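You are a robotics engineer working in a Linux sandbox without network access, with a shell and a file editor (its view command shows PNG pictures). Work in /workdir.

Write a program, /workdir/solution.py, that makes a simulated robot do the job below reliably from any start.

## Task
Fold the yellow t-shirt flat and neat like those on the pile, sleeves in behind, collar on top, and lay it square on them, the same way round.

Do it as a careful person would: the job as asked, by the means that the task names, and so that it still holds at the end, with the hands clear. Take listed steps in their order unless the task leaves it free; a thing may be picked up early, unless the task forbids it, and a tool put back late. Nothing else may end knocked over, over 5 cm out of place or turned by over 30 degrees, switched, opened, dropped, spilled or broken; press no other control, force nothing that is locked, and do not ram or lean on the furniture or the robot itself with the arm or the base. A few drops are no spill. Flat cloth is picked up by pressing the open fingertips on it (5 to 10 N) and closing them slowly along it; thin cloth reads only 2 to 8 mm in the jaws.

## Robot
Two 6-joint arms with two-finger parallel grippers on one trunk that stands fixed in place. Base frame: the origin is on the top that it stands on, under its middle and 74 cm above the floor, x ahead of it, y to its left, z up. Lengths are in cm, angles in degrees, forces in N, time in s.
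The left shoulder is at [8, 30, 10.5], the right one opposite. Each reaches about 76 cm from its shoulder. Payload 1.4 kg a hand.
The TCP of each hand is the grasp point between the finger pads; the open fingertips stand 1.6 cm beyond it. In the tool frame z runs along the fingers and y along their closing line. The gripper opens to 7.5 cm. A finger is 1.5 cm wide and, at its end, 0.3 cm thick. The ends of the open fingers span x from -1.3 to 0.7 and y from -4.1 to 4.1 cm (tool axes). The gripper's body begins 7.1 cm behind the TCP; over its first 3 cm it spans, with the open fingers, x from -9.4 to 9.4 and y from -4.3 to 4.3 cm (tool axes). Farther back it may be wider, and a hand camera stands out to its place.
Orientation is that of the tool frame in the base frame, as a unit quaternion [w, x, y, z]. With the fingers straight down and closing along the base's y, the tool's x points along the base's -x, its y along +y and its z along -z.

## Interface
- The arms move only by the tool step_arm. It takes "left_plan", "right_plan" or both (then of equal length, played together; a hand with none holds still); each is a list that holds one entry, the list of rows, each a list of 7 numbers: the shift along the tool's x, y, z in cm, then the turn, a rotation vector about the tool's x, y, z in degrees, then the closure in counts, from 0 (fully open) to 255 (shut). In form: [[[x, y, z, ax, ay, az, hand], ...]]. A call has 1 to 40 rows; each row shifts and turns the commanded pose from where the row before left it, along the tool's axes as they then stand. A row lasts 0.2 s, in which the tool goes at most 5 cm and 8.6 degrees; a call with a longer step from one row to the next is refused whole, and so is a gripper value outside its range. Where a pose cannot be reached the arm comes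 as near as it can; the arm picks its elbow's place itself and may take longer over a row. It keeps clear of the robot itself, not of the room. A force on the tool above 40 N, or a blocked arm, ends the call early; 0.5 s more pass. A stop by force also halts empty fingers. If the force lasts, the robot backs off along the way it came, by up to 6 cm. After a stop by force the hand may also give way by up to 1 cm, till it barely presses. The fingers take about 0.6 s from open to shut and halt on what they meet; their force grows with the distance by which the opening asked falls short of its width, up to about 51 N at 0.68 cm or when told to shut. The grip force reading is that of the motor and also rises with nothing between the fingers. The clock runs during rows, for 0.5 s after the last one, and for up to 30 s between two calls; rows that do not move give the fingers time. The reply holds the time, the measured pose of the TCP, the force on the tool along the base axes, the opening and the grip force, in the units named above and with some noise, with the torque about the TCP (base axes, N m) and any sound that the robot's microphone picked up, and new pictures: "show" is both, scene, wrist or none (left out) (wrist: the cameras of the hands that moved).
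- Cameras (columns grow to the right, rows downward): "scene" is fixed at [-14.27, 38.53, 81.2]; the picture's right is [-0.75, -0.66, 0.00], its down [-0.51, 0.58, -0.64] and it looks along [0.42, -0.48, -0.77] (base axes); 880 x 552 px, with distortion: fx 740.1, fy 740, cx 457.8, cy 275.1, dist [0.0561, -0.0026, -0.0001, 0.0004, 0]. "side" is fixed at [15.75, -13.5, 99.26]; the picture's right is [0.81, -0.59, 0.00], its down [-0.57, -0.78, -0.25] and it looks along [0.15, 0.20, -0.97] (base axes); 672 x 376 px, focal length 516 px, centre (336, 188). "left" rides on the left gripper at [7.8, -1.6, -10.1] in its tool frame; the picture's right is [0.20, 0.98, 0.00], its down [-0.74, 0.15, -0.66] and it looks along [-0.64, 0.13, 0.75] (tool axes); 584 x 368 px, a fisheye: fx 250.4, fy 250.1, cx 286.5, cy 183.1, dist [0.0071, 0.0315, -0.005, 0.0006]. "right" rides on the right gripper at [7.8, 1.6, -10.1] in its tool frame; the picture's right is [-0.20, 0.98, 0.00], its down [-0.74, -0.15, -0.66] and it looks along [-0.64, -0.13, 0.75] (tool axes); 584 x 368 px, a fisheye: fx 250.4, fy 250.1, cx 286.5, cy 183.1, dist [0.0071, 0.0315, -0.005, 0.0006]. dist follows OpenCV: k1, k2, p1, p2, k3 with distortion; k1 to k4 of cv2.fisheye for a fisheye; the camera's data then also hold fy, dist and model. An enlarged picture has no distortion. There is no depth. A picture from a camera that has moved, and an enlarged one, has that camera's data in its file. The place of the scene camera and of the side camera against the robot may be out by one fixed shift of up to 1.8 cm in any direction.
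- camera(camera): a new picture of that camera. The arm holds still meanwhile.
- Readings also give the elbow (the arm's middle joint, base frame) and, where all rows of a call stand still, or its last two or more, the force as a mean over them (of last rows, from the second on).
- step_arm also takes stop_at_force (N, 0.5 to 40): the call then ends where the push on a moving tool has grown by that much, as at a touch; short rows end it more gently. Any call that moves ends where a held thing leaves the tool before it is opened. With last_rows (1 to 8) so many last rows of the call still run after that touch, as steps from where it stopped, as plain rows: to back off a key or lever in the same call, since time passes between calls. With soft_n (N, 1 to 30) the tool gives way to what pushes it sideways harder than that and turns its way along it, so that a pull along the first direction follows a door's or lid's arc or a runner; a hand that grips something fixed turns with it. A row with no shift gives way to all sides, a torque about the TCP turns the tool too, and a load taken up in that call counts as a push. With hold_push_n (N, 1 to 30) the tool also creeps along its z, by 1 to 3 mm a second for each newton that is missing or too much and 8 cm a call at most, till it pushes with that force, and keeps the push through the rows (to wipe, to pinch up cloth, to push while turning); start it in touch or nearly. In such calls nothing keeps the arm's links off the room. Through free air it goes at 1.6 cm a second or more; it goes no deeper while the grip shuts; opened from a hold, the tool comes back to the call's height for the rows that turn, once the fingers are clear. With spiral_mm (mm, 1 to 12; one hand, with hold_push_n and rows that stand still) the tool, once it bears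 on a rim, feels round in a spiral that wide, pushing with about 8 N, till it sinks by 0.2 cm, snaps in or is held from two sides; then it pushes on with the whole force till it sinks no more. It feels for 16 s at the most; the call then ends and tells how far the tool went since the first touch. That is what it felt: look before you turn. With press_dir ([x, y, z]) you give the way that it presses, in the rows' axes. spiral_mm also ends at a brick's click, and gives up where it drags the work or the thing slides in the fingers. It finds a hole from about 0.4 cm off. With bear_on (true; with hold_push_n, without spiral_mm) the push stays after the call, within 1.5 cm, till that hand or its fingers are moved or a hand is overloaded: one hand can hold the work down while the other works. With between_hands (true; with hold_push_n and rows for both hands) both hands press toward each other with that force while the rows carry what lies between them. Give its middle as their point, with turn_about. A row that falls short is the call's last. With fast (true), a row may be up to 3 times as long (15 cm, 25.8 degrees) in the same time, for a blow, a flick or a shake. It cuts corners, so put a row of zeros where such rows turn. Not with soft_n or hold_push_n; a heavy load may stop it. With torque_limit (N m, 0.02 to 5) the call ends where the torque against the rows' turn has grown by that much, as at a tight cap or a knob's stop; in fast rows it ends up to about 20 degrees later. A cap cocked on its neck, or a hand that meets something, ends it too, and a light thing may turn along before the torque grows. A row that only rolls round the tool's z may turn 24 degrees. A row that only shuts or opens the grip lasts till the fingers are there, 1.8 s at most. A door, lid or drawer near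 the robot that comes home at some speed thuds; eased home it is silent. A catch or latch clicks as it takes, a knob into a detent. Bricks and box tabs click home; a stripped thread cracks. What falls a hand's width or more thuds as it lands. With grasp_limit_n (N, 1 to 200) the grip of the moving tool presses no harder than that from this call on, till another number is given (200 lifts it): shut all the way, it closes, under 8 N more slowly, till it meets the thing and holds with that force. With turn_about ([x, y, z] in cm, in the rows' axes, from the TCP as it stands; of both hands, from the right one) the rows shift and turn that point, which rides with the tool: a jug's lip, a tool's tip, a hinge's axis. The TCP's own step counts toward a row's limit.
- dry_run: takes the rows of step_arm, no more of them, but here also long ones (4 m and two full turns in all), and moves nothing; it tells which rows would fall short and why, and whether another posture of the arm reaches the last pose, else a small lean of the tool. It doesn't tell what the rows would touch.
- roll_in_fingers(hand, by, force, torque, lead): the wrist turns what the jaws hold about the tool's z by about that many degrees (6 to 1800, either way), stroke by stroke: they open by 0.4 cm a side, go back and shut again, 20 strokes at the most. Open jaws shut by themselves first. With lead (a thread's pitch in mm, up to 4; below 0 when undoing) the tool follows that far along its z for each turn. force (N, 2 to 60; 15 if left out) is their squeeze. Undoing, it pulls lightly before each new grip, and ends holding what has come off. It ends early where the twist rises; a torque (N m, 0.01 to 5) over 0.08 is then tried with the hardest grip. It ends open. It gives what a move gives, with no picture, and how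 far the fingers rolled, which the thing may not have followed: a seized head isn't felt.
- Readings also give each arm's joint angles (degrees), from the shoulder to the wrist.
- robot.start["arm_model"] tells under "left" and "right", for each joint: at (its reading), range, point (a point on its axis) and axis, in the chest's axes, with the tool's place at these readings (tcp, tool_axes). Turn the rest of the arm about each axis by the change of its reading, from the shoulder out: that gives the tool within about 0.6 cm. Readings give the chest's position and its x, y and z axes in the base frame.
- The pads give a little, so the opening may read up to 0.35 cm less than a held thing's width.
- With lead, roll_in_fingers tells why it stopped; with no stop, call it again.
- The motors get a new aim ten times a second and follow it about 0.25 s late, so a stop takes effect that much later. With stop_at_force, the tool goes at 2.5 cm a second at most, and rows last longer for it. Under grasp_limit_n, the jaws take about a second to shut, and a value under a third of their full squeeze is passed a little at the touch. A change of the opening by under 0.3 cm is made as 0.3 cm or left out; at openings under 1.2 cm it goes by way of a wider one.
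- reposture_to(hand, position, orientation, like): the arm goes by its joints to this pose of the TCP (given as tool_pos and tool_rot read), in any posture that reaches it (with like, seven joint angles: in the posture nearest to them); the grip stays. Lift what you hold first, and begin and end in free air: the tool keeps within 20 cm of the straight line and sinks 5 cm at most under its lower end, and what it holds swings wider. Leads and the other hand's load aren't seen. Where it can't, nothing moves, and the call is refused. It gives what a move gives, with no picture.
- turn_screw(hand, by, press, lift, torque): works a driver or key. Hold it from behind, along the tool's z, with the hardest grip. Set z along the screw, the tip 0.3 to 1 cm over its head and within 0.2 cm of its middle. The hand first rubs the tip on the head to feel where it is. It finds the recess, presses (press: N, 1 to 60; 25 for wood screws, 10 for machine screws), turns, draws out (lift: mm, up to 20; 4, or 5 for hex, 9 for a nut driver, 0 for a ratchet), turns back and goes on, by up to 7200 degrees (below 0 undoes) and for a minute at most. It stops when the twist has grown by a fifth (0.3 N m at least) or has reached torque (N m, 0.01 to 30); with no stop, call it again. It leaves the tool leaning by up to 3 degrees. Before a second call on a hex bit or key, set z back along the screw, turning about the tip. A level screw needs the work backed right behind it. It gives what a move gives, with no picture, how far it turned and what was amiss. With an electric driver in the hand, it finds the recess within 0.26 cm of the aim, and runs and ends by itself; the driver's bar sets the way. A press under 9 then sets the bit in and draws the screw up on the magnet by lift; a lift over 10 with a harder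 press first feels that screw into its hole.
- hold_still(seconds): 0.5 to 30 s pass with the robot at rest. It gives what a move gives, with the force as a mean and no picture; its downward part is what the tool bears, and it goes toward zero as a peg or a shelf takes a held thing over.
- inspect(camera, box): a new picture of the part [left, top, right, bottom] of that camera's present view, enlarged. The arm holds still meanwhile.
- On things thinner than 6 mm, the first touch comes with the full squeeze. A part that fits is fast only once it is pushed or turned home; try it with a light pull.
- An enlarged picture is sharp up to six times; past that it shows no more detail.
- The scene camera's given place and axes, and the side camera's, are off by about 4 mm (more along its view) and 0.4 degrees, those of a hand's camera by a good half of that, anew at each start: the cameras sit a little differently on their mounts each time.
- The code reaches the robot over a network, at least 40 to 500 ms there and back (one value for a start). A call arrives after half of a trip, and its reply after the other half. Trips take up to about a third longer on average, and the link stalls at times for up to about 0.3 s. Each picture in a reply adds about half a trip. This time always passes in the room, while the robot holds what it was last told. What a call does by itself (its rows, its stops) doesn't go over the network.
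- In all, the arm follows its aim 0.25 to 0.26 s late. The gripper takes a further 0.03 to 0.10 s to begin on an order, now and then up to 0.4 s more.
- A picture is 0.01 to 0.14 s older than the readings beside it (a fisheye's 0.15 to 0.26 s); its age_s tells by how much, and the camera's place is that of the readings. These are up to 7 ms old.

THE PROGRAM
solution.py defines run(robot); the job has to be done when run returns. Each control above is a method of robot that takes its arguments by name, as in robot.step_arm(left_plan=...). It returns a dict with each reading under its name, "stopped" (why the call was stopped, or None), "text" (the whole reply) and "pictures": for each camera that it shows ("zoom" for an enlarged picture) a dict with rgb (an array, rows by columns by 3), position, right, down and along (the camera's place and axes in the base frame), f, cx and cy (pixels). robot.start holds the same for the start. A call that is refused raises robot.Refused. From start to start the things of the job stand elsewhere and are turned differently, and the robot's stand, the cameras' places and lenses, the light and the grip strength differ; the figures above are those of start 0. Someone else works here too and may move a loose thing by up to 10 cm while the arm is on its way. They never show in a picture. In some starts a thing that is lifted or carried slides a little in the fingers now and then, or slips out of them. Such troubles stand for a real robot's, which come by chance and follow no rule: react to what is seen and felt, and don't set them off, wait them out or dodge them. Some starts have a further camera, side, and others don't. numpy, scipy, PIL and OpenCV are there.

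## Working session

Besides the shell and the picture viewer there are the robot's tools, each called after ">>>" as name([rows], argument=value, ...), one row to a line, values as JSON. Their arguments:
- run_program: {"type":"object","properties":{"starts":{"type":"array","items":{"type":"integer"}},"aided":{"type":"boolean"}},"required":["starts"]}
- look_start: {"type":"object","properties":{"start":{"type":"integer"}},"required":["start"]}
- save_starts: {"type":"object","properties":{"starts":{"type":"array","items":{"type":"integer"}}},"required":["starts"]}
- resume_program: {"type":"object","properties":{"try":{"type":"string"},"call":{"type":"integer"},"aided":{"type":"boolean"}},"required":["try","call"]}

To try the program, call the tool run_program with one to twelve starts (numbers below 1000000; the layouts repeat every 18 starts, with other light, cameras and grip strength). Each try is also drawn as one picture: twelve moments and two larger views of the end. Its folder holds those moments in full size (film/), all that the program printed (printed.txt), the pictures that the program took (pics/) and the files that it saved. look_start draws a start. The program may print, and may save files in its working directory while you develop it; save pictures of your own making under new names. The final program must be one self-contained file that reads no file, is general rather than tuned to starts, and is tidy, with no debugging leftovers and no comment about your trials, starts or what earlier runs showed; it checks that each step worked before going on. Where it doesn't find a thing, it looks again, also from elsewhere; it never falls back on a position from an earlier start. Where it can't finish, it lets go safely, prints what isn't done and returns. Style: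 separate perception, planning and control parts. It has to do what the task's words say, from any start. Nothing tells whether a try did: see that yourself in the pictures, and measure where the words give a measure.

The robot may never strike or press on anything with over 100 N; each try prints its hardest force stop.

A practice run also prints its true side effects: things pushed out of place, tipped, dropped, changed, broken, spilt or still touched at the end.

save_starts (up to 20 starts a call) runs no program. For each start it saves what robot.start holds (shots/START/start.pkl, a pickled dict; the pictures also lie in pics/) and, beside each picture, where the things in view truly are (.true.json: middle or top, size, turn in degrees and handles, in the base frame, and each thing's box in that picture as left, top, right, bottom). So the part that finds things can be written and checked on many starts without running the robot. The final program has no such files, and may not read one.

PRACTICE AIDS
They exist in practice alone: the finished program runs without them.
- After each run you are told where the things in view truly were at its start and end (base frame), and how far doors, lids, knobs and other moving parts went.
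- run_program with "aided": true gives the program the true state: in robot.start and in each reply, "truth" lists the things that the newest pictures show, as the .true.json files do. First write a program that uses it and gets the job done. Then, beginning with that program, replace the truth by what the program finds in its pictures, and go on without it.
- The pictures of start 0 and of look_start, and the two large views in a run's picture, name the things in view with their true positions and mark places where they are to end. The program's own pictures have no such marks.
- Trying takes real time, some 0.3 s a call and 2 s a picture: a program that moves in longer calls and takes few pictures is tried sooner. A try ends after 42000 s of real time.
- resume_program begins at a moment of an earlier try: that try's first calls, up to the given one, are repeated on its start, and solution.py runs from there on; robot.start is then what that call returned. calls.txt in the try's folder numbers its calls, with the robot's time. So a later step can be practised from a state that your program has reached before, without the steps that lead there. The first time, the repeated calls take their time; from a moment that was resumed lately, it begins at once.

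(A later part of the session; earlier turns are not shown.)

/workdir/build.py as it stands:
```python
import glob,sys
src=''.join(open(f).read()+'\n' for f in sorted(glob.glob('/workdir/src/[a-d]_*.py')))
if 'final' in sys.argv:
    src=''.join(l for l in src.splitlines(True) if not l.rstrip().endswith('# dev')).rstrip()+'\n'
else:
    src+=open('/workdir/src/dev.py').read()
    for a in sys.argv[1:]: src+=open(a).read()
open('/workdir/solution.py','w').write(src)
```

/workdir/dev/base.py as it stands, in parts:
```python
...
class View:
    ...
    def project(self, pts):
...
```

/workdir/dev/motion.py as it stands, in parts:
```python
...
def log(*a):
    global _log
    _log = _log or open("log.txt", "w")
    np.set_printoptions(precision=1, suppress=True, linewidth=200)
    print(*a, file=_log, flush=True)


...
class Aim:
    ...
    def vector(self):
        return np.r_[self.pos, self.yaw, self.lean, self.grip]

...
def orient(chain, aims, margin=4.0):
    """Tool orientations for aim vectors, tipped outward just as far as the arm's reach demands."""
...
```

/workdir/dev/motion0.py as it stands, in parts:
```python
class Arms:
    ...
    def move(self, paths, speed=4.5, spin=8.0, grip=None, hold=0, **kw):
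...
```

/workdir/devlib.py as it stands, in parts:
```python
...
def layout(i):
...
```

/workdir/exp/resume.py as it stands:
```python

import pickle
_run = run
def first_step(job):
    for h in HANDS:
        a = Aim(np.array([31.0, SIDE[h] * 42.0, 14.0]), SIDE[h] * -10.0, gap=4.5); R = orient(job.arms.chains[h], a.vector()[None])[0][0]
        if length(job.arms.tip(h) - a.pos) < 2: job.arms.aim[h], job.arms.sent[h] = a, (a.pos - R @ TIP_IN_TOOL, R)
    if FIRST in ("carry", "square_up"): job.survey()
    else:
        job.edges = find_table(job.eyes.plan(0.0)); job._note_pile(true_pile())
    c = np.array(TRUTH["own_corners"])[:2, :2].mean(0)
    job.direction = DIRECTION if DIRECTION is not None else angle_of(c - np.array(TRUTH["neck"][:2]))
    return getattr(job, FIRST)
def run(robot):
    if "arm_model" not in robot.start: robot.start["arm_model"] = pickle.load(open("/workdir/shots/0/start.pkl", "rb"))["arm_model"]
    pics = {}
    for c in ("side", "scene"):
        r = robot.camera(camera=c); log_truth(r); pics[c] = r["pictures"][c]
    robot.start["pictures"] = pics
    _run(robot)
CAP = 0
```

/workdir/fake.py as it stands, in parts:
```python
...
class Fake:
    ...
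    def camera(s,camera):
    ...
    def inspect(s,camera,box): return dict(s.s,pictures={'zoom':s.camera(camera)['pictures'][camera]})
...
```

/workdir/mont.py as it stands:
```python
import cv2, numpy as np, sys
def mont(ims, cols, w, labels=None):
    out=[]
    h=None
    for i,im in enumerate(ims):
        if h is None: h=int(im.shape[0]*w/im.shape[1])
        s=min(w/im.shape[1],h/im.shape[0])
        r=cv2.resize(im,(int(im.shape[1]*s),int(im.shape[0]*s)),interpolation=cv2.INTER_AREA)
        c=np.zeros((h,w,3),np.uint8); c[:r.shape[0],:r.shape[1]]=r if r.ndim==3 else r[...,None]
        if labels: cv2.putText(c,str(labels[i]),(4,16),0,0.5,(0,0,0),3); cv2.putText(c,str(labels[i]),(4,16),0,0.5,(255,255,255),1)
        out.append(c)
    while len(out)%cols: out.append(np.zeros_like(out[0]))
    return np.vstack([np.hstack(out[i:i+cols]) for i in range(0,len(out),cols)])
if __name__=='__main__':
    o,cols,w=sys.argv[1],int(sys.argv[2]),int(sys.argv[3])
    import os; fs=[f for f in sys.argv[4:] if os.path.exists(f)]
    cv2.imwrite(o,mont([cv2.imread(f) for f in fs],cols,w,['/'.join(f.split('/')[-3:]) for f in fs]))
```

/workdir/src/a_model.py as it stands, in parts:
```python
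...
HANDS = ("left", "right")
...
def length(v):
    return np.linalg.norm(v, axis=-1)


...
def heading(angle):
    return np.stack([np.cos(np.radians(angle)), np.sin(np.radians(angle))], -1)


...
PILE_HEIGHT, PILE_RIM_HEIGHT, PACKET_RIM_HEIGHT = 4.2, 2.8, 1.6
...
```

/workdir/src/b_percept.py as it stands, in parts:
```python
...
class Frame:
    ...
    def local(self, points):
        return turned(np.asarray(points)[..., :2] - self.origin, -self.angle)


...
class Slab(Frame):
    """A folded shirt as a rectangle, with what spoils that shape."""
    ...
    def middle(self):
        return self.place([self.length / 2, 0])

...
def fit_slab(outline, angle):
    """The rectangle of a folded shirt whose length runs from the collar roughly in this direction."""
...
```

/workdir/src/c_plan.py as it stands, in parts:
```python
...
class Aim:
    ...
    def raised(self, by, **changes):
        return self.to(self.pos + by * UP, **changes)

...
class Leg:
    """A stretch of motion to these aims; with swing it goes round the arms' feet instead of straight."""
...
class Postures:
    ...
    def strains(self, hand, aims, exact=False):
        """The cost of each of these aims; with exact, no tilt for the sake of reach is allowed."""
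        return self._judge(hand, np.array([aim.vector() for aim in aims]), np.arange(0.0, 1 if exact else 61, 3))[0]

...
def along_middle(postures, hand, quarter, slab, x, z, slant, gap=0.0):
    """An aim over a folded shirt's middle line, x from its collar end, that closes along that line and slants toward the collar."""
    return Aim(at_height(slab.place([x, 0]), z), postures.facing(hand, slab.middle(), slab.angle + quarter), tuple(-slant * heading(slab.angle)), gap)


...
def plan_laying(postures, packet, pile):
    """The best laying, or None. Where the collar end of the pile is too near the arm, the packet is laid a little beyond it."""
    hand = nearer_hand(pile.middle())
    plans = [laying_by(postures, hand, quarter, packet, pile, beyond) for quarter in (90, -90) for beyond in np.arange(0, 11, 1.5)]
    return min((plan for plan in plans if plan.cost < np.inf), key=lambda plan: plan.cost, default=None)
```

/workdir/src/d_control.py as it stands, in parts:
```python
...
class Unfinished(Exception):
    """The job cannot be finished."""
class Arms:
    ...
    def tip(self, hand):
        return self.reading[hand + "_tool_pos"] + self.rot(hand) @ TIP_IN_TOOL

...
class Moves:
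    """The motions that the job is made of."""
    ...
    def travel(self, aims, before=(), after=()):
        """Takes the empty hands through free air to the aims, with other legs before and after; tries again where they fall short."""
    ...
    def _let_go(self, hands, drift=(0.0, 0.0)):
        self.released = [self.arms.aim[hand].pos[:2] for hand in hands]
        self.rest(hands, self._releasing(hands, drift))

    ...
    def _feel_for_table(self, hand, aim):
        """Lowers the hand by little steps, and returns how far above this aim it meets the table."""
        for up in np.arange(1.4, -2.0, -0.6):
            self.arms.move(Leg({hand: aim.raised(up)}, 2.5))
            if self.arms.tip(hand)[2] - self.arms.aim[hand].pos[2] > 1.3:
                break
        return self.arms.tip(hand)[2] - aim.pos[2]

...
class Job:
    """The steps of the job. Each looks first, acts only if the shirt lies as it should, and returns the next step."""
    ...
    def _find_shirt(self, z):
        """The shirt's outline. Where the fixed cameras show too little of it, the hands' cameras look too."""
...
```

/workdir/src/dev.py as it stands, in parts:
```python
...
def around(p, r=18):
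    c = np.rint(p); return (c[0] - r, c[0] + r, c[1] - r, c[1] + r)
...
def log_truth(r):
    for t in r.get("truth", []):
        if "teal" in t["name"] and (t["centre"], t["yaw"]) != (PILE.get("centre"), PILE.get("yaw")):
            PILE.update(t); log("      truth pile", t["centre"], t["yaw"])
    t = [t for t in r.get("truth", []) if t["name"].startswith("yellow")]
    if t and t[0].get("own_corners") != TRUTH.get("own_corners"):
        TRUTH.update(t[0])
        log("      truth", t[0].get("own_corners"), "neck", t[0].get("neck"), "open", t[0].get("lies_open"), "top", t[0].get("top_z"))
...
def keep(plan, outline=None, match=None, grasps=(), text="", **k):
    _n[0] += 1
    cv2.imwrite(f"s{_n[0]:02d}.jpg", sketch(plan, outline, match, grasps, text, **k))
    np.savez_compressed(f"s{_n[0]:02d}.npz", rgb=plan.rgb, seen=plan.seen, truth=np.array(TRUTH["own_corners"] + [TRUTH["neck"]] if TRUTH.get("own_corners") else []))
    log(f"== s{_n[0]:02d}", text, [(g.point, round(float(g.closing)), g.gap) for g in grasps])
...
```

View /workdir/tmp/a.jpg

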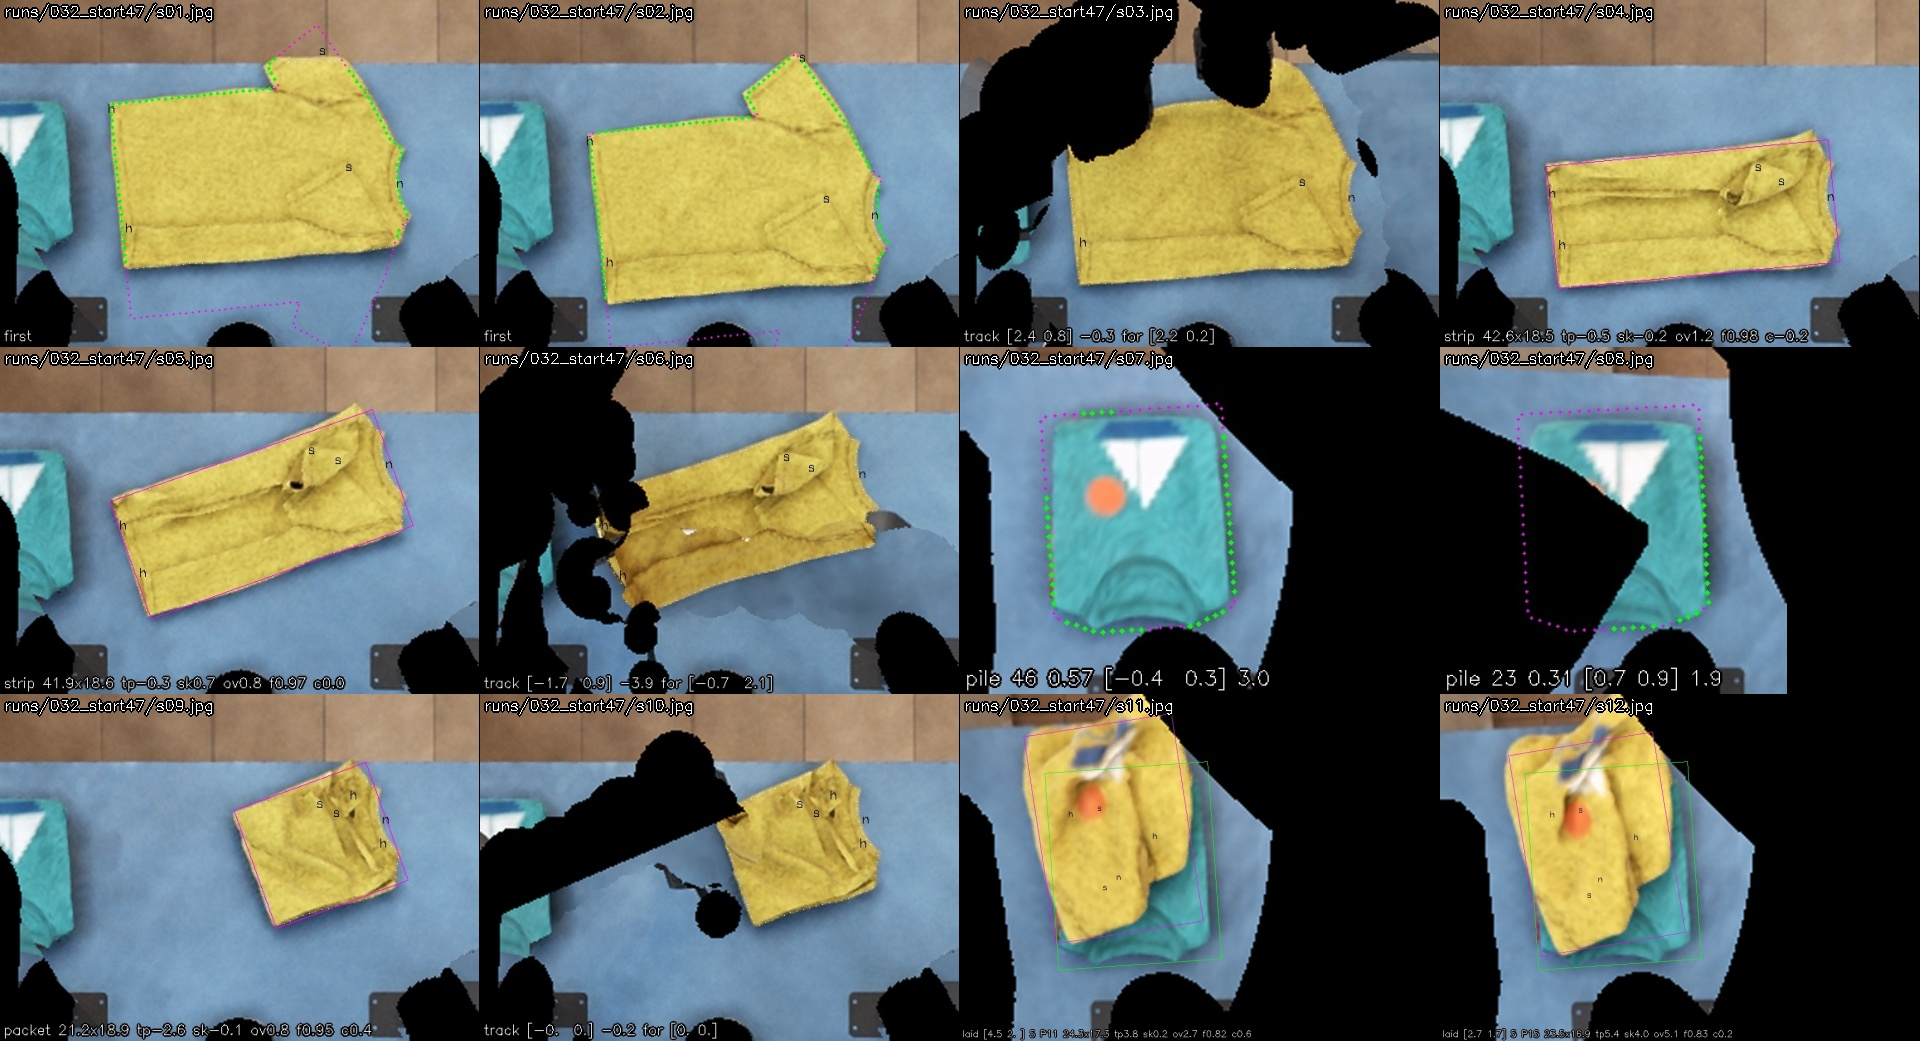

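View /workdir/runs/032_start47/film.png

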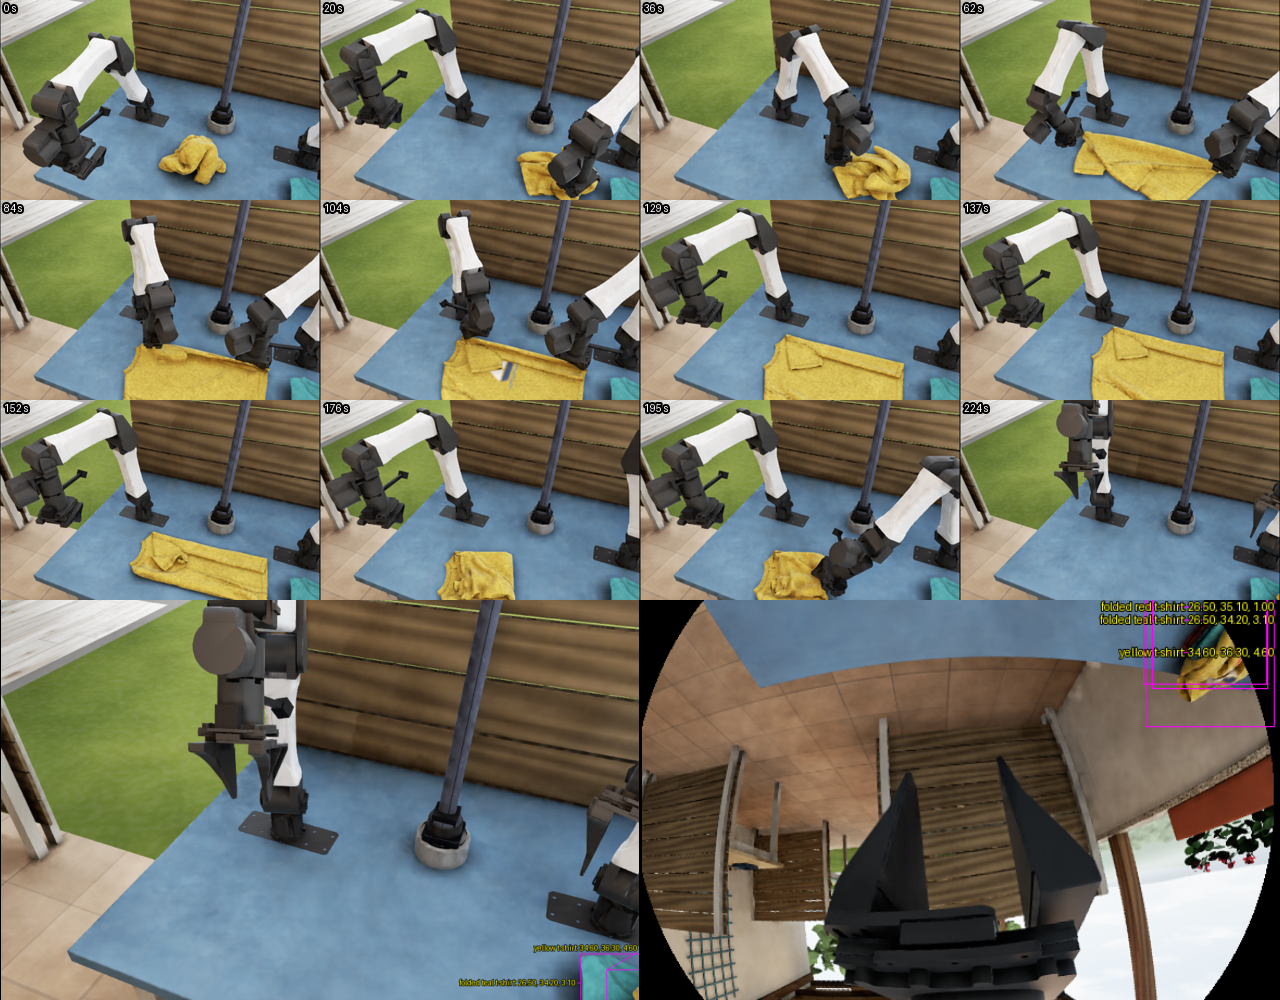

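```bash
cd /workdir && sed -n '/NOTE z0/,$p' runs/032_start47/log.txt | grep -E "^t=|aim" | cut -c1-200; cat > tmp/t2.py <<'E'
exec(open('devlib.py').read())
for i in range(18):
    pile,site,P=layout(i)
    L=plan_laying(P,Slab(np.zeros(2),0,21.5),pile)
    ch=P.chains[L.hand]
    print(i,'front',site.front,'pile mid',pile.middle(),'ang',round(pile.angle),'collar',pile.origin,'r',length(pile.origin-ch.foot).round(),L.hand,L.quarter,round(L.cost),'above',pile.local(L.above.pos), 'end',pile.local(L.lowering[-1].pos), np.array(L.above.lean), np.array(L.lowering[-1].lean))
E
python tmp/t2.py; tail -22 runs/032_start47/calls.txt
```

```text
t=194.7 rows 17 sim 4.0 real 31 
    left aim [ 30.   -8.4   2.   20.   15.4 -42.3   0. ] err [-0.2 -0.3 -0.4] w 0.85 F [2.4, -3.3, -0.1]
t=197.7 rows 11 sim 3.0 real 48 
    left aim [ 33.3 -17.5  27.2  20.    0.   -0.    0. ] err [ 0.2  0.6 -2.1] w 0.83 F [2.6, -1.2, 1.2]
t=202.0 rows 18 sim 4.3 real 75 
    left aim [ 20.1  34.6  26.4  94.  -15.   -1.1   0. ] err [-0.4  1.3  0.3] w 0.83 F [-0.6, 0.1, 1.8]
t=207.9 rows 26 sim 5.9 real 116 
    left aim [47.2 36.5 13.2 94.   0.   0.   5. ] err [-0.1  0.5 -0.3] w 4.97 F [-3.0, -0.2, -2.8]
t=209.8 rows 6 sim 1.9 real 5 
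    left aim [ 28.   40.8  26.4 116.6  30.    0.    0. ] err [-0.   0.5  0.6] w 0.0 F [0.4, -0.5, 1.4]
t=212.6 rows 8 sim 2.8 real 5 
    left aim [31.8 37.2 10.7 15.8  0.   0.   7.5] err [-0.5 -0.2  0.8] w 7.5 F [0.5, 1.0, 1.2]
t=215.6 rows 12 sim 3.0 real 38 
    left aim [26.8 34.6 12.7 10.7  0.   0.   7.5] err [ 0.7  0.4 -0.4] w 7.5 F [0.0, 1.0, -1.2]
t=217.9 rows 8 sim 2.3 real 14 
    left aim [ 28.   40.8  26.4 116.6  30.    0.    0. ] err [-0.1  0.3 -0.6] w 0.0 F [0.6, -1.1, -1.9]
t=222.0 rows 14 sim 4.1 real 8 
    left aim [ 31.   42.   14.  -10.    0.    0.    4.5] err [-0.2 -0.3 -0.1] w 4.4 F [-3.7, -0.4, -2.7]
    right aim [ 31.  -42.   14.   10.    0.    0.    4.5] err [ 0.  -0.1  0.5] w 4.52 F [1.2, -0.7, 1.8]
t=223.7 rows 4 sim 1.7 real 3 
    left aim [ 30.   22.   28.  -10.    0.    0.    4.5] err [ 0.1 -0.2  0.2] w 4.4 F [0.0, -0.2, -1.4]
    right aim [ 30.  -22.   28.   10.    0.    0.    4.5] err [0.  0.5 0.2] w 4.52 F [-1.3, -0.5, -1.3]
0 front 50.5 pile mid [24.  51.3] ang -3 collar [12.6 51.9] r 23.0 left 90 4 above [-1.8 -0. ] end [16.7 -0. ] [ 0. -0.] [-15.    0.8]
1 front 49.5 pile mid [29.3 37.1] ang 7 collar [17.9 35.7] r 13.0 left 90 15 above [ 2.7 -0. ] end [21.2 -0. ] [0. 0.] [-14.9  -1.8]
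2 front 44.75 pile mid [22.6 55.8] ang -11 collar [11.4 58. ] r 29.0 left 90 3 above [-1.8  0. ] end [16.7 -0. ] [ 0. -0.] [-14.7   2.9]
3 front 44.5 pile mid [25.7 53.1] ang 25 collar [15.3 48.3] r 20.0 left 90 5 above [-1.8  0. ] end [16.7  0. ] [0. 0.] [-9.1 -4.2]
4 front 49.75 pile mid [29.6 41.6] ang -29 collar [19.6 47.2] r 22.0 left 90 4 above [-1.8  0. ] end [16.7  0. ] [ 0. -0.] [-13.1   7.3]
5 front 45.0 pile mid [18.  56.5] ang -8 collar [ 6.7 58.1] r 28.0 left 90 3 above [-1.8  0. ] end [16.7 -0. ] [ 0. -0.] [-14.9   2.1]
6 front 51.0 pile mid [22.9 51.5] ang 21 collar [12.2 47.4] r 18.0 left 90 4 above [-1.8  0. ] end [16.7  0. ] [0. 0.] [-14.   -5.4]
7 front 44.75 pile mid [14.  50.5] ang -25 collar [ 3.6 55.3] r 25.0 left 90 2 above [-1.8 -0. ] end [16.7 -0. ] [ 0. -0.] [-13.6   6.3]
8 front 50.25 pile mid [29.6 50.5] ang 21 collar [18.9 46.4] r 21.0 left 90 5 above [-1.8  0. ] end [16.7  0. ] [0. 0.] [-9.3 -3.6]
9 front 54.75 pile mid [  7.5 -55.1] ang -175 collar [ 18.9 -54.1] r 27.0 right 90 2 above [-1.8  0. ] end [16.7 -0. ] [-0. -0.] [14.9  1.3]
10 front 44.75 pile mid [24.9 44.8] ang 3 collar [13.5 44.2] r 16.0 left 90 4 above [-1.8  0. ] end [16.7  0. ] [0. 0.] [-15.   -0.8]
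11 front 44.75 pile mid [26.5 34.2] ang 1 collar [15.1 34. ] r 10.0 left 90 22 above [5.7 0. ] end [24.2 -0. ] [-10.   -0.2] [-15.   -0.3]
12 front 45.5 pile mid [17.7 57.3] ang 9 collar [ 6.4 55.5] r 26.0 left 90 3 above [-1.8 -0. ] end [16.7 -0. ] [0. 0.] [-14.8  -2.3]
13 front 49.75 pile mid [30.  35.5] ang 20 collar [19.2 31.6] r 13.0 left 90 15 above [2.7 0. ] end [21.2  0. ] [18.8  6.8] [-14.1  -5.1]
14 front 49.5 pile mid [21.2 49.9] ang 13 collar [10.  47.3] r 18.0 left 90 4 above [-1.8  0. ] end [16.7 -0. ] [0. 0.] [-14.6  -3.4]
15 front 44.75 pile mid [24.2 48.2] ang 9 collar [12.9 46.4] r 18.0 left 90 4 above [-1.8 -0. ] end [16.7 -0. ] [0. 0.] [-14.8  -2.3]
16 front 49.5 pile mid [28.2 37.3] ang -5 collar [16.8 38.3] r 14.0 left 90 15 above [ 2.7 -0. ] end [21.2  0. ] [ 0. -0.] [-14.9   1.3]
17 front 44.75 pile mid [24.7 54.4] ang 22 collar [14.1 50.1] r 22.0 left 90 5 above [-1.8 -0. ] end [16.7  0. ] [0. 0.] [-9.3 -3.7]
105 183.7 s camera
106 183.8 s camera
107 185.7 s step_arm
108 186.7 s step_arm
109 187.7 s step_arm
110 188.7 s step_arm
111 189.7 s step_arm
112 190.7 s step_arm
113 194.7 s step_arm
114 194.8 s camera
115 197.7 s step_arm
116 202.0 s step_arm
117 202.1 s camera
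118 207.9 s step_arm
119 209.8 s step_arm
120 209.9 s camera
121 212.6 s step_arm
122 215.6 s step_arm
123 217.9 s step_arm
124 218.0 s camera
125 222.0 s step_arm
126 223.7 s step_arm
```

```bash
cd /workdir && sed -n 88,106p runs/032_start47/calls.txt; cat > exp/hang.py <<'E'

_s = [0]
def snap(job, hand, tag, wait=0.0, cams=("scene", "side"), dz=-6):
    if wait: job.arms.move(Leg({hand: job.arms.aim[hand].raised(0.01)}, seconds=wait))
    ims = []
    for c in cams:
        if c in HANDS: im = job.arms.robot.camera(camera=c)["pictures"][c]["rgb"]
        else:
            v = View(job.arms.robot.start["pictures"][c]); p = job.arms.tip(hand) + [0, 0, dz]; p[2] = max(p[2], 3)
            u = v.project(p); r = 19 * v.focal[0] / ((p - v.pos) @ v.axes[2]); H, W = v.rgb.shape[:2]; r = min(r, H / 2 - 1)
            u = np.clip(u, r, [W - r - 1, H - r - 1])
            rep = job.arms.robot.inspect(camera=c, box=[int(u[0] - r), int(u[1] - r), int(u[0] + r), int(u[1] + r)]); log_truth(rep)
            im = rep["pictures"]["zoom"]["rgb"]
        ims.append(cv2.resize(im, (int(380 * im.shape[1] / im.shape[0]), 380), interpolation=cv2.INTER_AREA)[..., ::-1])
    im = np.hstack(ims).copy(); cv2.putText(im, tag, (6, 370), 0, .7, (0, 0, 255), 2)
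    _s[0] += 1; cv2.imwrite(f"h{_s[0]:02d}.jpg", im); log("== h", _s[0], tag, "tip", job.arms.tip(hand))
def packet_now(job, text="packet"):
    outline = job._find_shirt(PACKET_RIM_HEIGHT); packet = fit_slab(outline, job.direction)
    keep(job.plan, outline, slab=packet, text=text, box=around(packet.middle(), 20), k=3); return outline, packet
def grab(job, hand, quarter, packet, depth=6.5, up=0.38, slant=45.0):
    P = job.postures
    def aim(d, z, slant=slant, gap=0.0):
        ahead, u = gap / 2 * heading(slant)
        return along_middle(P, hand, quarter, packet, packet.length - d - ahead, z + u, slant, gap)
    out, ins, shut = aim(-3, 0, gap=7.5), aim(depth, 0, gap=7.5), aim(depth, 2)
    log("strain", P.strains(hand, [out, ins, shut], True))
    job.moves.travel({hand: out.raised(9.0)}, after=[Leg({hand: out.raised(3.5)}, 12)])
    if up is None: up = job.moves._feel_for_table(hand, out) + 0.2; log("up", up)
    job.arms.move(Leg({hand: out.raised(up)}, 4), Leg({hand: ins.raised(up)}, 6), Leg({hand: ins.raised(up)}), Leg({hand: shut}, seconds=0.8), Leg({hand: shut}))
    return aim
def e1(job):
    outline, packet = packet_now(job); hand = "left"; M = lambda a, v=14, s=0.2: job.arms.move(Leg({hand: a}, v, s))
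    aim = grab(job, hand, -90, packet)
    snap(job, hand, "shut")
    M(aim(9.5, 9, 22)); snap(job, hand, "lift1")
    M(aim(14.5, 15, 0)); snap(job, hand, "lift2")
    M(aim(18, 20, 0)); snap(job, hand, "lift3")
    M(aim(18, 22, 0)); snap(job, hand, "hang", 1.0)
    for s in (-30, -55, 0, 40):
        M(aim(18, 22, s), 14, 1.2); snap(job, hand, f"slant {s}", 0.6)
    raise Unfinished("exp")
Job.exp = e1
Moves.put_down = lambda self: None
def run(robot, _r=run):
    class Stop(BaseException): pass
    def stop(self): raise Stop
    Moves.put_down = stop
    try: _r(robot)
    except Stop: pass
FIRST, DIRECTION = "exp", 110.0
E
python build.py exp/resume.py exp/hang.py
```

```text
88 159.1 s step_arm
89 159.2 s camera
90 159.4 s camera
91 161.9 s step_arm
92 165.1 s step_arm
93 165.2 s camera
94 165.3 s camera
95 169.5 s step_arm
96 173.2 s step_arm
97 176.1 s step_arm
98 176.2 s camera
99 178.0 s step_arm
100 178.1 s camera
101 180.5 s step_arm
102 180.6 s camera
103 180.7 s camera
104 183.6 s step_arm
105 183.7 s camera
106 183.8 s camera
```

>>> resume_program(try="032_start47", call=101, aided=true)

```text
start 47: the program ran to its end; ended at 210 s after 43 calls; force stops 0; side effects: child tee is still touched; picture: runs/033_start47/film.png
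truly, at the start (base frame, cm): yellow t-shirt middle [20.9, -3.6, 3.6], its own corners (two of the hem, then the upper outer ends) [[21.6, -2.9, 2.4], [21.2, -2.2, 0.1], [18.2, -7.7, 0.1], [20.4, 6.6, 0.1]], the middle of its top edge [14.2, -1.1, 0.5], 18% lying open; folded teal t-shirt middle [26.5, 34.2, 3.1], turned 91.0 degrees; folded red t-shirt middle [26.5, 35.1, 1.0], turned 88.0 degrees
truly, at the end (base frame, cm): yellow t-shirt middle [33.8, -19.2, 16.1], its own corners (two of the hem, then the upper outer ends) [[31.9, -22.3, 7.3], [38.5, -21.2, 10.1], [37.9, -19.6, 13.5], [35.7, -18.6, 11.9]], the middle of its top edge [34.7, -21.7, 4.5], 12% lying open
Not done: exp.
```

```bash
cd /workdir; grep -vE "picture|aim" runs/033_start47/log.txt | cut -c1-200; python mont.py tmp/a.jpg 3 640 runs/033_start47/h*.jpg
```

```text
      truth pile [26.5, 34.2, 3.1] 91.0
      truth [[31.6, -21.5, 0.7], [38.9, -17.0, 2.5], [37.6, -12.0, 0.9], [36.2, -14.5, 0.5]] neck [35.3, -21.9, 0.2] open 0.29 top 4.7
STEP e1 180.5
   slab [ 35.  -22.2] 109.9 packet 21.2x18.8 tp-2.5 sk-0.1 ov0.8 f0.95 c0.4
== s01 packet []
strain [0. 0. 0.]
t=184.9 rows 8 sim 4.4 real 1 
t=189.1 rows 18 sim 4.2 real 22 
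      truth [[31.4, -22.0, 0.7], [38.4, -18.0, 1.8], [37.4, -12.6, 1.0], [36.2, -15.4, 0.5]] neck [35.0, -23.0, 0.2] open 0.26 top 5.2
== h 1 shut tip [29.8 -8.6  1.5]
t=190.6 rows 3 sim 1.5 real 15 
      truth [[31.9, -21.7, 0.5], [38.9, -17.7, 1.1], [38.2, -13.6, 3.9], [37.0, -14.8, 1.9]] neck [35.2, -22.9, 0.2] open 0.2 top 14.5
      truth [[31.6, -21.3, 0.5], [38.6, -17.0, 1.0], [37.5, -12.7, 3.1], [36.5, -14.1, 1.3]] neck [35.0, -22.3, 0.2] open 0.2 top 13.9
      truth [[31.4, -21.1, 0.5], [38.4, -16.9, 1.0], [37.3, -12.5, 2.7], [36.3, -13.8, 1.1]] neck [34.8, -22.1, 0.2] open 0.21 top 13.5
== h 2 lift1 tip [ 31.9 -12.6  10.3]
t=192.1 rows 3 sim 1.5 real 17 
      truth [[31.8, -19.8, 1.7], [38.9, -18.2, 4.6], [38.3, -15.7, 8.3], [36.9, -15.2, 6.5]] neck [34.8, -19.4, 0.2] open 0.13 top 20.1
      truth [[31.9, -19.6, 1.6], [38.9, -17.6, 4.5], [38.2, -15.4, 8.3], [36.8, -14.9, 6.4]] neck [34.8, -19.4, 0.2] open 0.13 top 20.1
      truth [[31.9, -19.6, 1.6], [38.2, -16.7, 4.2], [37.8, -14.9, 8.2], [36.7, -14.8, 6.4]] neck [34.8, -19.4, 0.2] open 0.12 top 20.1
== h 3 lift2 tip [ 32.5 -15.7  15.6]
t=193.7 rows 3 sim 1.6 real 15 
      truth [[33.8, -22.1, 3.6], [40.3, -20.3, 6.8], [39.5, -18.5, 10.4], [37.9, -17.8, 8.6]] neck [35.3, -21.0, 0.9] open 0.12 top 22.1
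      truth [[33.8, -22.0, 3.6], [40.3, -20.1, 6.8], [39.5, -18.4, 10.4], [37.9, -17.7, 8.7]] neck [35.3, -20.7, 0.9] open 0.12 top 22.2
      truth [[33.8, -22.3, 3.9], [40.3, -20.3, 7.1], [39.5, -18.6, 10.6], [37.7, -17.8, 8.8]] neck [35.2, -20.9, 1.1] open 0.12 top 22.3
== h 4 lift3 tip [ 34.1 -18.7  17.8]
t=195.0 rows 2 sim 1.3 real 12 
      truth [[33.9, -21.9, 6.0], [40.2, -20.4, 9.3], [39.3, -18.7, 12.8], [37.3, -17.9, 11.1]] neck [36.1, -20.3, 3.3] open 0.12 top 24.5
t=196.6 rows 5 sim 1.6 real 22 
      truth [[33.9, -22.0, 5.9], [40.1, -20.4, 9.2], [39.3, -18.8, 12.7], [37.3, -17.9, 10.9]] neck [36.2, -20.8, 3.3] open 0.12 top 24.4
      truth [[33.9, -22.0, 5.9], [40.1, -20.3, 9.2], [39.3, -18.8, 12.7], [37.3, -17.9, 10.9]] neck [36.1, -20.7, 3.3] open 0.12 top 24.4
      truth [[33.9, -22.0, 5.9], [40.1, -20.4, 9.3], [39.3, -18.8, 12.7], [37.3, -17.9, 11.0]] neck [36.1, -20.7, 3.3] open 0.12 top 24.4
== h 5 hang tip [ 34.1 -18.8  20.3]
t=198.8 rows 6 sim 2.2 real 22 
      truth [[34.1, -22.1, 6.0], [40.1, -20.0, 9.5], [39.1, -18.6, 12.9], [37.1, -17.8, 11.2]] neck [36.6, -20.7, 3.5] open 0.12 top 24.7
t=200.0 rows 3 sim 1.2 real 12 
      truth [[34.2, -22.0, 6.0], [40.2, -20.0, 9.5], [39.2, -18.5, 12.9], [37.1, -17.8, 11.2]] neck [36.4, -20.6, 3.4] open 0.12 top 24.7
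      truth [[34.1, -22.0, 6.0], [40.1, -19.9, 9.5], [39.1, -18.5, 12.9], [37.1, -17.8, 11.2]] neck [36.4, -20.5, 3.4] open 0.12 top 24.7
      truth [[34.2, -22.1, 6.0], [40.2, -20.0, 9.5], [39.2, -18.5, 12.9], [37.2, -17.8, 11.2]] neck [36.3, -20.5, 3.4] open 0.12 top 24.7
== h 6 slant -30 tip [ 34.  -19.   20.4]
t=202.1 rows 6 sim 2.1 real 19 
      truth [[34.1, -21.5, 5.4], [40.1, -19.2, 9.0], [38.9, -17.9, 12.4], [36.6, -17.2, 10.7]] neck [36.2, -19.3, 2.9] open 0.12 top 24.3
t=203.3 rows 3 sim 1.2 real 13 
      truth [[34.3, -21.8, 5.4], [40.1, -19.2, 9.0], [39.0, -18.1, 12.4], [36.8, -17.4, 10.7]] neck [36.3, -20.0, 2.9] open 0.12 top 24.3
      truth [[34.3, -21.9, 5.5], [40.2, -19.3, 9.1], [39.1, -18.1, 12.5], [36.9, -17.5, 10.7]] neck [36.5, -20.2, 3.0] open 0.12 top 24.3
      truth [[34.3, -22.0, 5.5], [40.2, -19.4, 9.1], [39.1, -18.1, 12.5], [36.9, -17.5, 10.7]] neck [36.6, -20.4, 3.0] open 0.12 top 24.3
== h 7 slant -55 tip [ 33.9 -18.9  20. ]
t=205.4 rows 6 sim 2.1 real 19 
      truth [[32.8, -22.1, 5.9], [39.2, -20.3, 9.2], [38.3, -18.9, 12.6], [36.1, -18.0, 10.9]] neck [35.3, -20.8, 3.3] open 0.12 top 24.4
t=206.6 rows 3 sim 1.2 real 11 
      truth [[32.7, -22.2, 6.0], [39.0, -20.4, 9.2], [38.1, -19.0, 12.6], [36.0, -18.1, 11.0]] neck [35.2, -20.9, 3.4] open 0.12 top 24.4
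      truth [[32.7, -22.2, 6.0], [39.0, -20.4, 9.3], [38.1, -19.0, 12.7], [36.0, -18.1, 11.0]] neck [35.1, -20.9, 3.4] open 0.12 top 24.4
      truth [[32.7, -22.2, 6.0], [39.0, -20.4, 9.3], [38.1, -19.0, 12.6], [36.0, -18.1, 11.0]] neck [35.2, -21.0, 3.4] open 0.12 top 24.4
== h 8 slant 0 tip [ 33.4 -18.8  20.3]
t=208.7 rows 6 sim 2.1 real 16 
      truth [[32.0, -22.0, 7.2], [38.4, -20.9, 10.0], [37.8, -19.4, 13.4], [35.6, -18.4, 11.8]] neck [34.7, -21.4, 4.4] open 0.12 top 24.9
t=209.9 rows 3 sim 1.2 real 12 
      truth [[31.9, -22.2, 7.3], [38.4, -21.1, 10.1], [37.8, -19.5, 13.5], [35.6, -18.6, 11.9]] neck [34.6, -21.5, 4.5] open 0.12 top 24.9
      truth [[32.0, -22.2, 7.3], [38.4, -21.1, 10.1], [37.8, -19.5, 13.5], [35.6, -18.6, 11.9]] neck [34.7, -21.6, 4.5] open 0.12 top 24.9
      truth [[32.0, -22.3, 7.3], [38.5, -21.2, 10.1], [37.9, -19.6, 13.5], [35.7, -18.6, 11.9]] neck [34.7, -21.7, 4.5] open 0.12 top 24.9
== h 9 slant 40 tip [ 33.5 -18.9  21.3]
```

View /workdir/tmp/a.jpg

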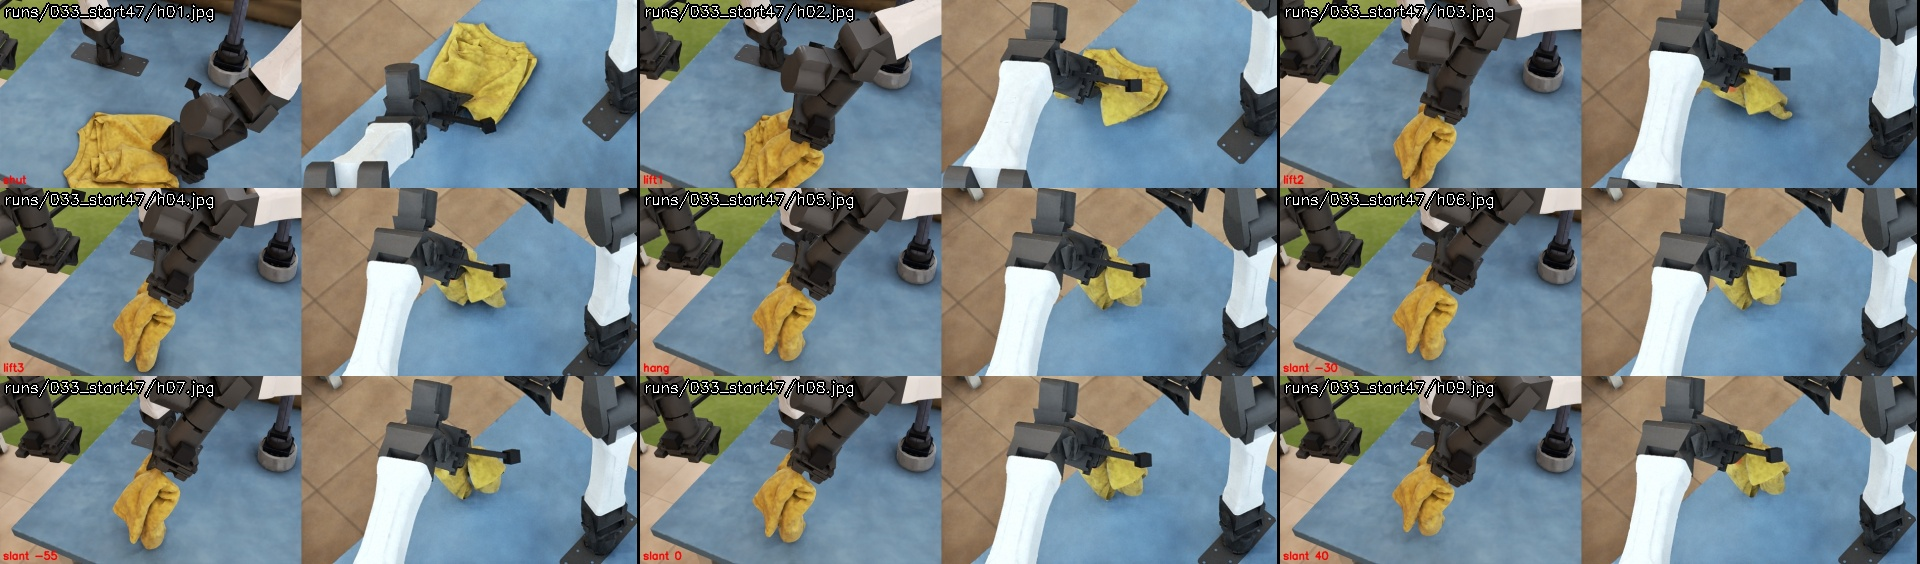

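```bash
cd /workdir && cat > exp/set.py <<'E'
def e2(job):
    outline, packet = packet_now(job); hand = "left"
    def M(a, v=14, s=0.2):
        log("tilt", orient(job.arms.chains[hand], a.vector()[None])[1]); job.arms.move(Leg({hand: a}, v, s))
    aim = grab(job, hand, -90, packet)
    M(aim(2, 3, 10)); M(aim(-8, 3, 0)); snap(job, hand, "dragged", dz=0)
    M(aim(-4, 9, 0)); snap(job, hand, "lift1")
    M(aim(1, 14, 0)); snap(job, hand, "lift2")
    M(aim(4, 18, 0)); snap(job, hand, "lift3")
    M(aim(4, 22, 0)); snap(job, hand, "hang", 1.0)
    M(aim(4, 22, -20), 14, 1.0); snap(job, hand, "slant -20", 0.6)
    M(aim(7, 15, -15)); snap(job, hand, "lay1")
    M(aim(13, 10, -10)); snap(job, hand, "lay2")
    M(aim(20, 2, 0)); snap(job, hand, "lay3")
    job.moves._let_go([hand], -2.5 * heading(packet.angle)); job.direction += 180; packet_now(job, "turned")
    raise Unfinished("exp")
Job.exp = e2
E
python build.py exp/resume.py exp/hang.py exp/set.py
```

```text
(no output)
```

>>> resume_program(try="032_start47", call=101, aided=true)

```text
start 47: the program ran to its end; ended at 210 s after 45 calls; force stops 0; side effects: none; picture: runs/034_start47/film.png
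truly, at the start (base frame, cm): yellow t-shirt middle [20.9, -3.6, 3.6], its own corners (two of the hem, then the upper outer ends) [[21.6, -2.9, 2.4], [21.2, -2.2, 0.1], [18.2, -7.7, 0.1], [20.4, 6.6, 0.1]], the middle of its top edge [14.2, -1.1, 0.5], 18% lying open; folded teal t-shirt middle [26.5, 34.2, 3.1], turned 91.0 degrees; folded red t-shirt middle [26.5, 35.1, 1.0], turned 88.0 degrees
truly, at the end (base frame, cm): yellow t-shirt middle [35.7, -18.8, 1.7], its own corners (two of the hem, then the upper outer ends) [[28.1, -13.2, 1.0], [38.6, -12.6, 0.5], [38.4, -14.3, 1.2], [35.8, -12.7, 2.1]], the middle of its top edge [30.8, -9.7, 0.3], 26% lying open; folded teal t-shirt middle [26.5, 34.2, 3.1], turned 91.0 degrees; folded red t-shirt middle [26.5, 35.1, 1.0], turned 88.0 degrees
Not done: exp.
```

```bash
cd /workdir; cat > show.sh <<'E'
d=$(ls -d runs/$1_*); grep -vE "picture|aim" $d/log.txt | awk '/truth \[/{l=$0;next} /^t=/{next} {if(l)print l; l=""; print}' | cut -c1-200; python mont.py tmp/a.jpg 3 640 $d/h*.jpg $d/s0[2-9].jpg
E
sh show.sh 034
```

```text
      truth pile [26.5, 34.2, 3.1] 91.0
      truth [[31.6, -21.5, 0.7], [38.9, -17.0, 2.5], [37.6, -12.0, 0.9], [36.2, -14.5, 0.5]] neck [35.3, -21.9, 0.2] open 0.29 top 4.7
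STEP e2 180.5
   slab [ 35.  -22.2] 110.0 packet 21.2x18.9 tp-2.6 sk0.0 ov0.8 f0.95 c0.4
== s01 packet []
strain [0. 0. 0.]
      truth [[31.4, -21.7, 0.7], [38.1, -17.8, 1.9], [37.1, -12.4, 1.0], [36.1, -15.1, 0.5]] neck [35.0, -22.7, 0.2] open 0.26 top 5.3
tilt [0.]
      truth [[30.9, -19.2, 0.7], [38.0, -15.4, 1.2], [37.1, -10.0, 1.1], [36.0, -12.4, 0.5]] neck [34.4, -20.4, 0.2] open 0.24 top 9.1
tilt [0.]
      truth [[25.6, -9.0, 0.7], [32.3, -5.9, 1.3], [32.1, -0.4, 1.1], [30.9, -2.7, 0.5]] neck [28.9, -10.7, 0.2] open 0.24 top 7.6
== h 1 dragged tip [25.1  4.3  2.7]
tilt [0.]
      truth [[25.3, -8.1, 0.6], [32.7, -5.2, 0.9], [32.5, -0.4, 2.7], [31.0, -1.7, 1.0]] neck [28.7, -9.8, 0.2] open 0.2 top 13.9
== h 2 lift1 tip [26.5  1.2  9. ]
tilt [6.]
      truth [[26.4, -7.6, 0.7], [33.6, -5.6, 3.0], [33.6, -2.9, 6.8], [32.0, -3.1, 4.9]] neck [29.2, -9.4, 0.2] open 0.13 top 19.0
== h 3 lift2 tip [28.1 -3.  14.1]
tilt [15.]
      truth [[27.4, -8.0, 3.6], [34.8, -7.1, 6.7], [34.5, -5.0, 10.4], [32.3, -4.7, 8.5]] neck [30.0, -9.3, 1.3] open 0.11 top 22.8
== h 4 lift3 tip [29.1 -5.2 17.7]
tilt [21.]
      truth [[28.0, -8.6, 6.5], [35.3, -7.6, 9.8], [34.6, -5.5, 13.3], [32.2, -5.3, 11.3]] neck [31.7, -9.6, 4.0] open 0.11 top 25.6
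== h 5 hang tip [29.4 -5.6 20.6]
tilt [40.5]
      truth [[28.2, -8.7, 6.5], [35.3, -7.5, 10.1], [34.4, -5.5, 13.6], [32.1, -5.3, 11.6]] neck [32.0, -9.5, 4.2] open 0.11 top 25.9
== h 6 slant -20 tip [29.1 -5.8 20.8]
tilt [27.]
      truth [[27.9, -8.9, 0.7], [35.7, -9.1, 3.6], [35.3, -7.4, 7.5], [32.9, -6.4, 5.6]] neck [32.6, -8.8, 0.4] open 0.11 top 19.9
== h 7 lay1 tip [29.9 -8.1 14.6]
tilt [25.5]
      truth [[28.0, -8.9, 0.7], [36.8, -11.6, 0.2], [36.7, -11.1, 2.6], [33.3, -8.4, 2.5]] neck [32.7, -8.8, 0.3] open 0.15 top 15.0
== h 8 lay2 tip [ 31.9 -13.2   9.9]
tilt [22.5]
      truth [[28.4, -12.0, 1.1], [38.2, -12.3, 0.5], [38.1, -13.9, 1.1], [35.5, -12.3, 2.4]] neck [32.0, -9.1, 0.2] open 0.18 top 7.9
== h 9 lay3 tip [ 34.8 -20.    3.1]
      truth [[28.1, -13.2, 1.0], [38.6, -12.6, 0.5], [38.4, -14.3, 1.2], [35.8, -12.7, 2.1]] neck [30.8, -9.7, 0.3] open 0.26 top 6.3
   slab [28.6 -6.8] 299.2 turned 23.1x17.5 tp3.3 sk4.5 ov1.6 f0.82 c-1.8
== s02 turned []
```

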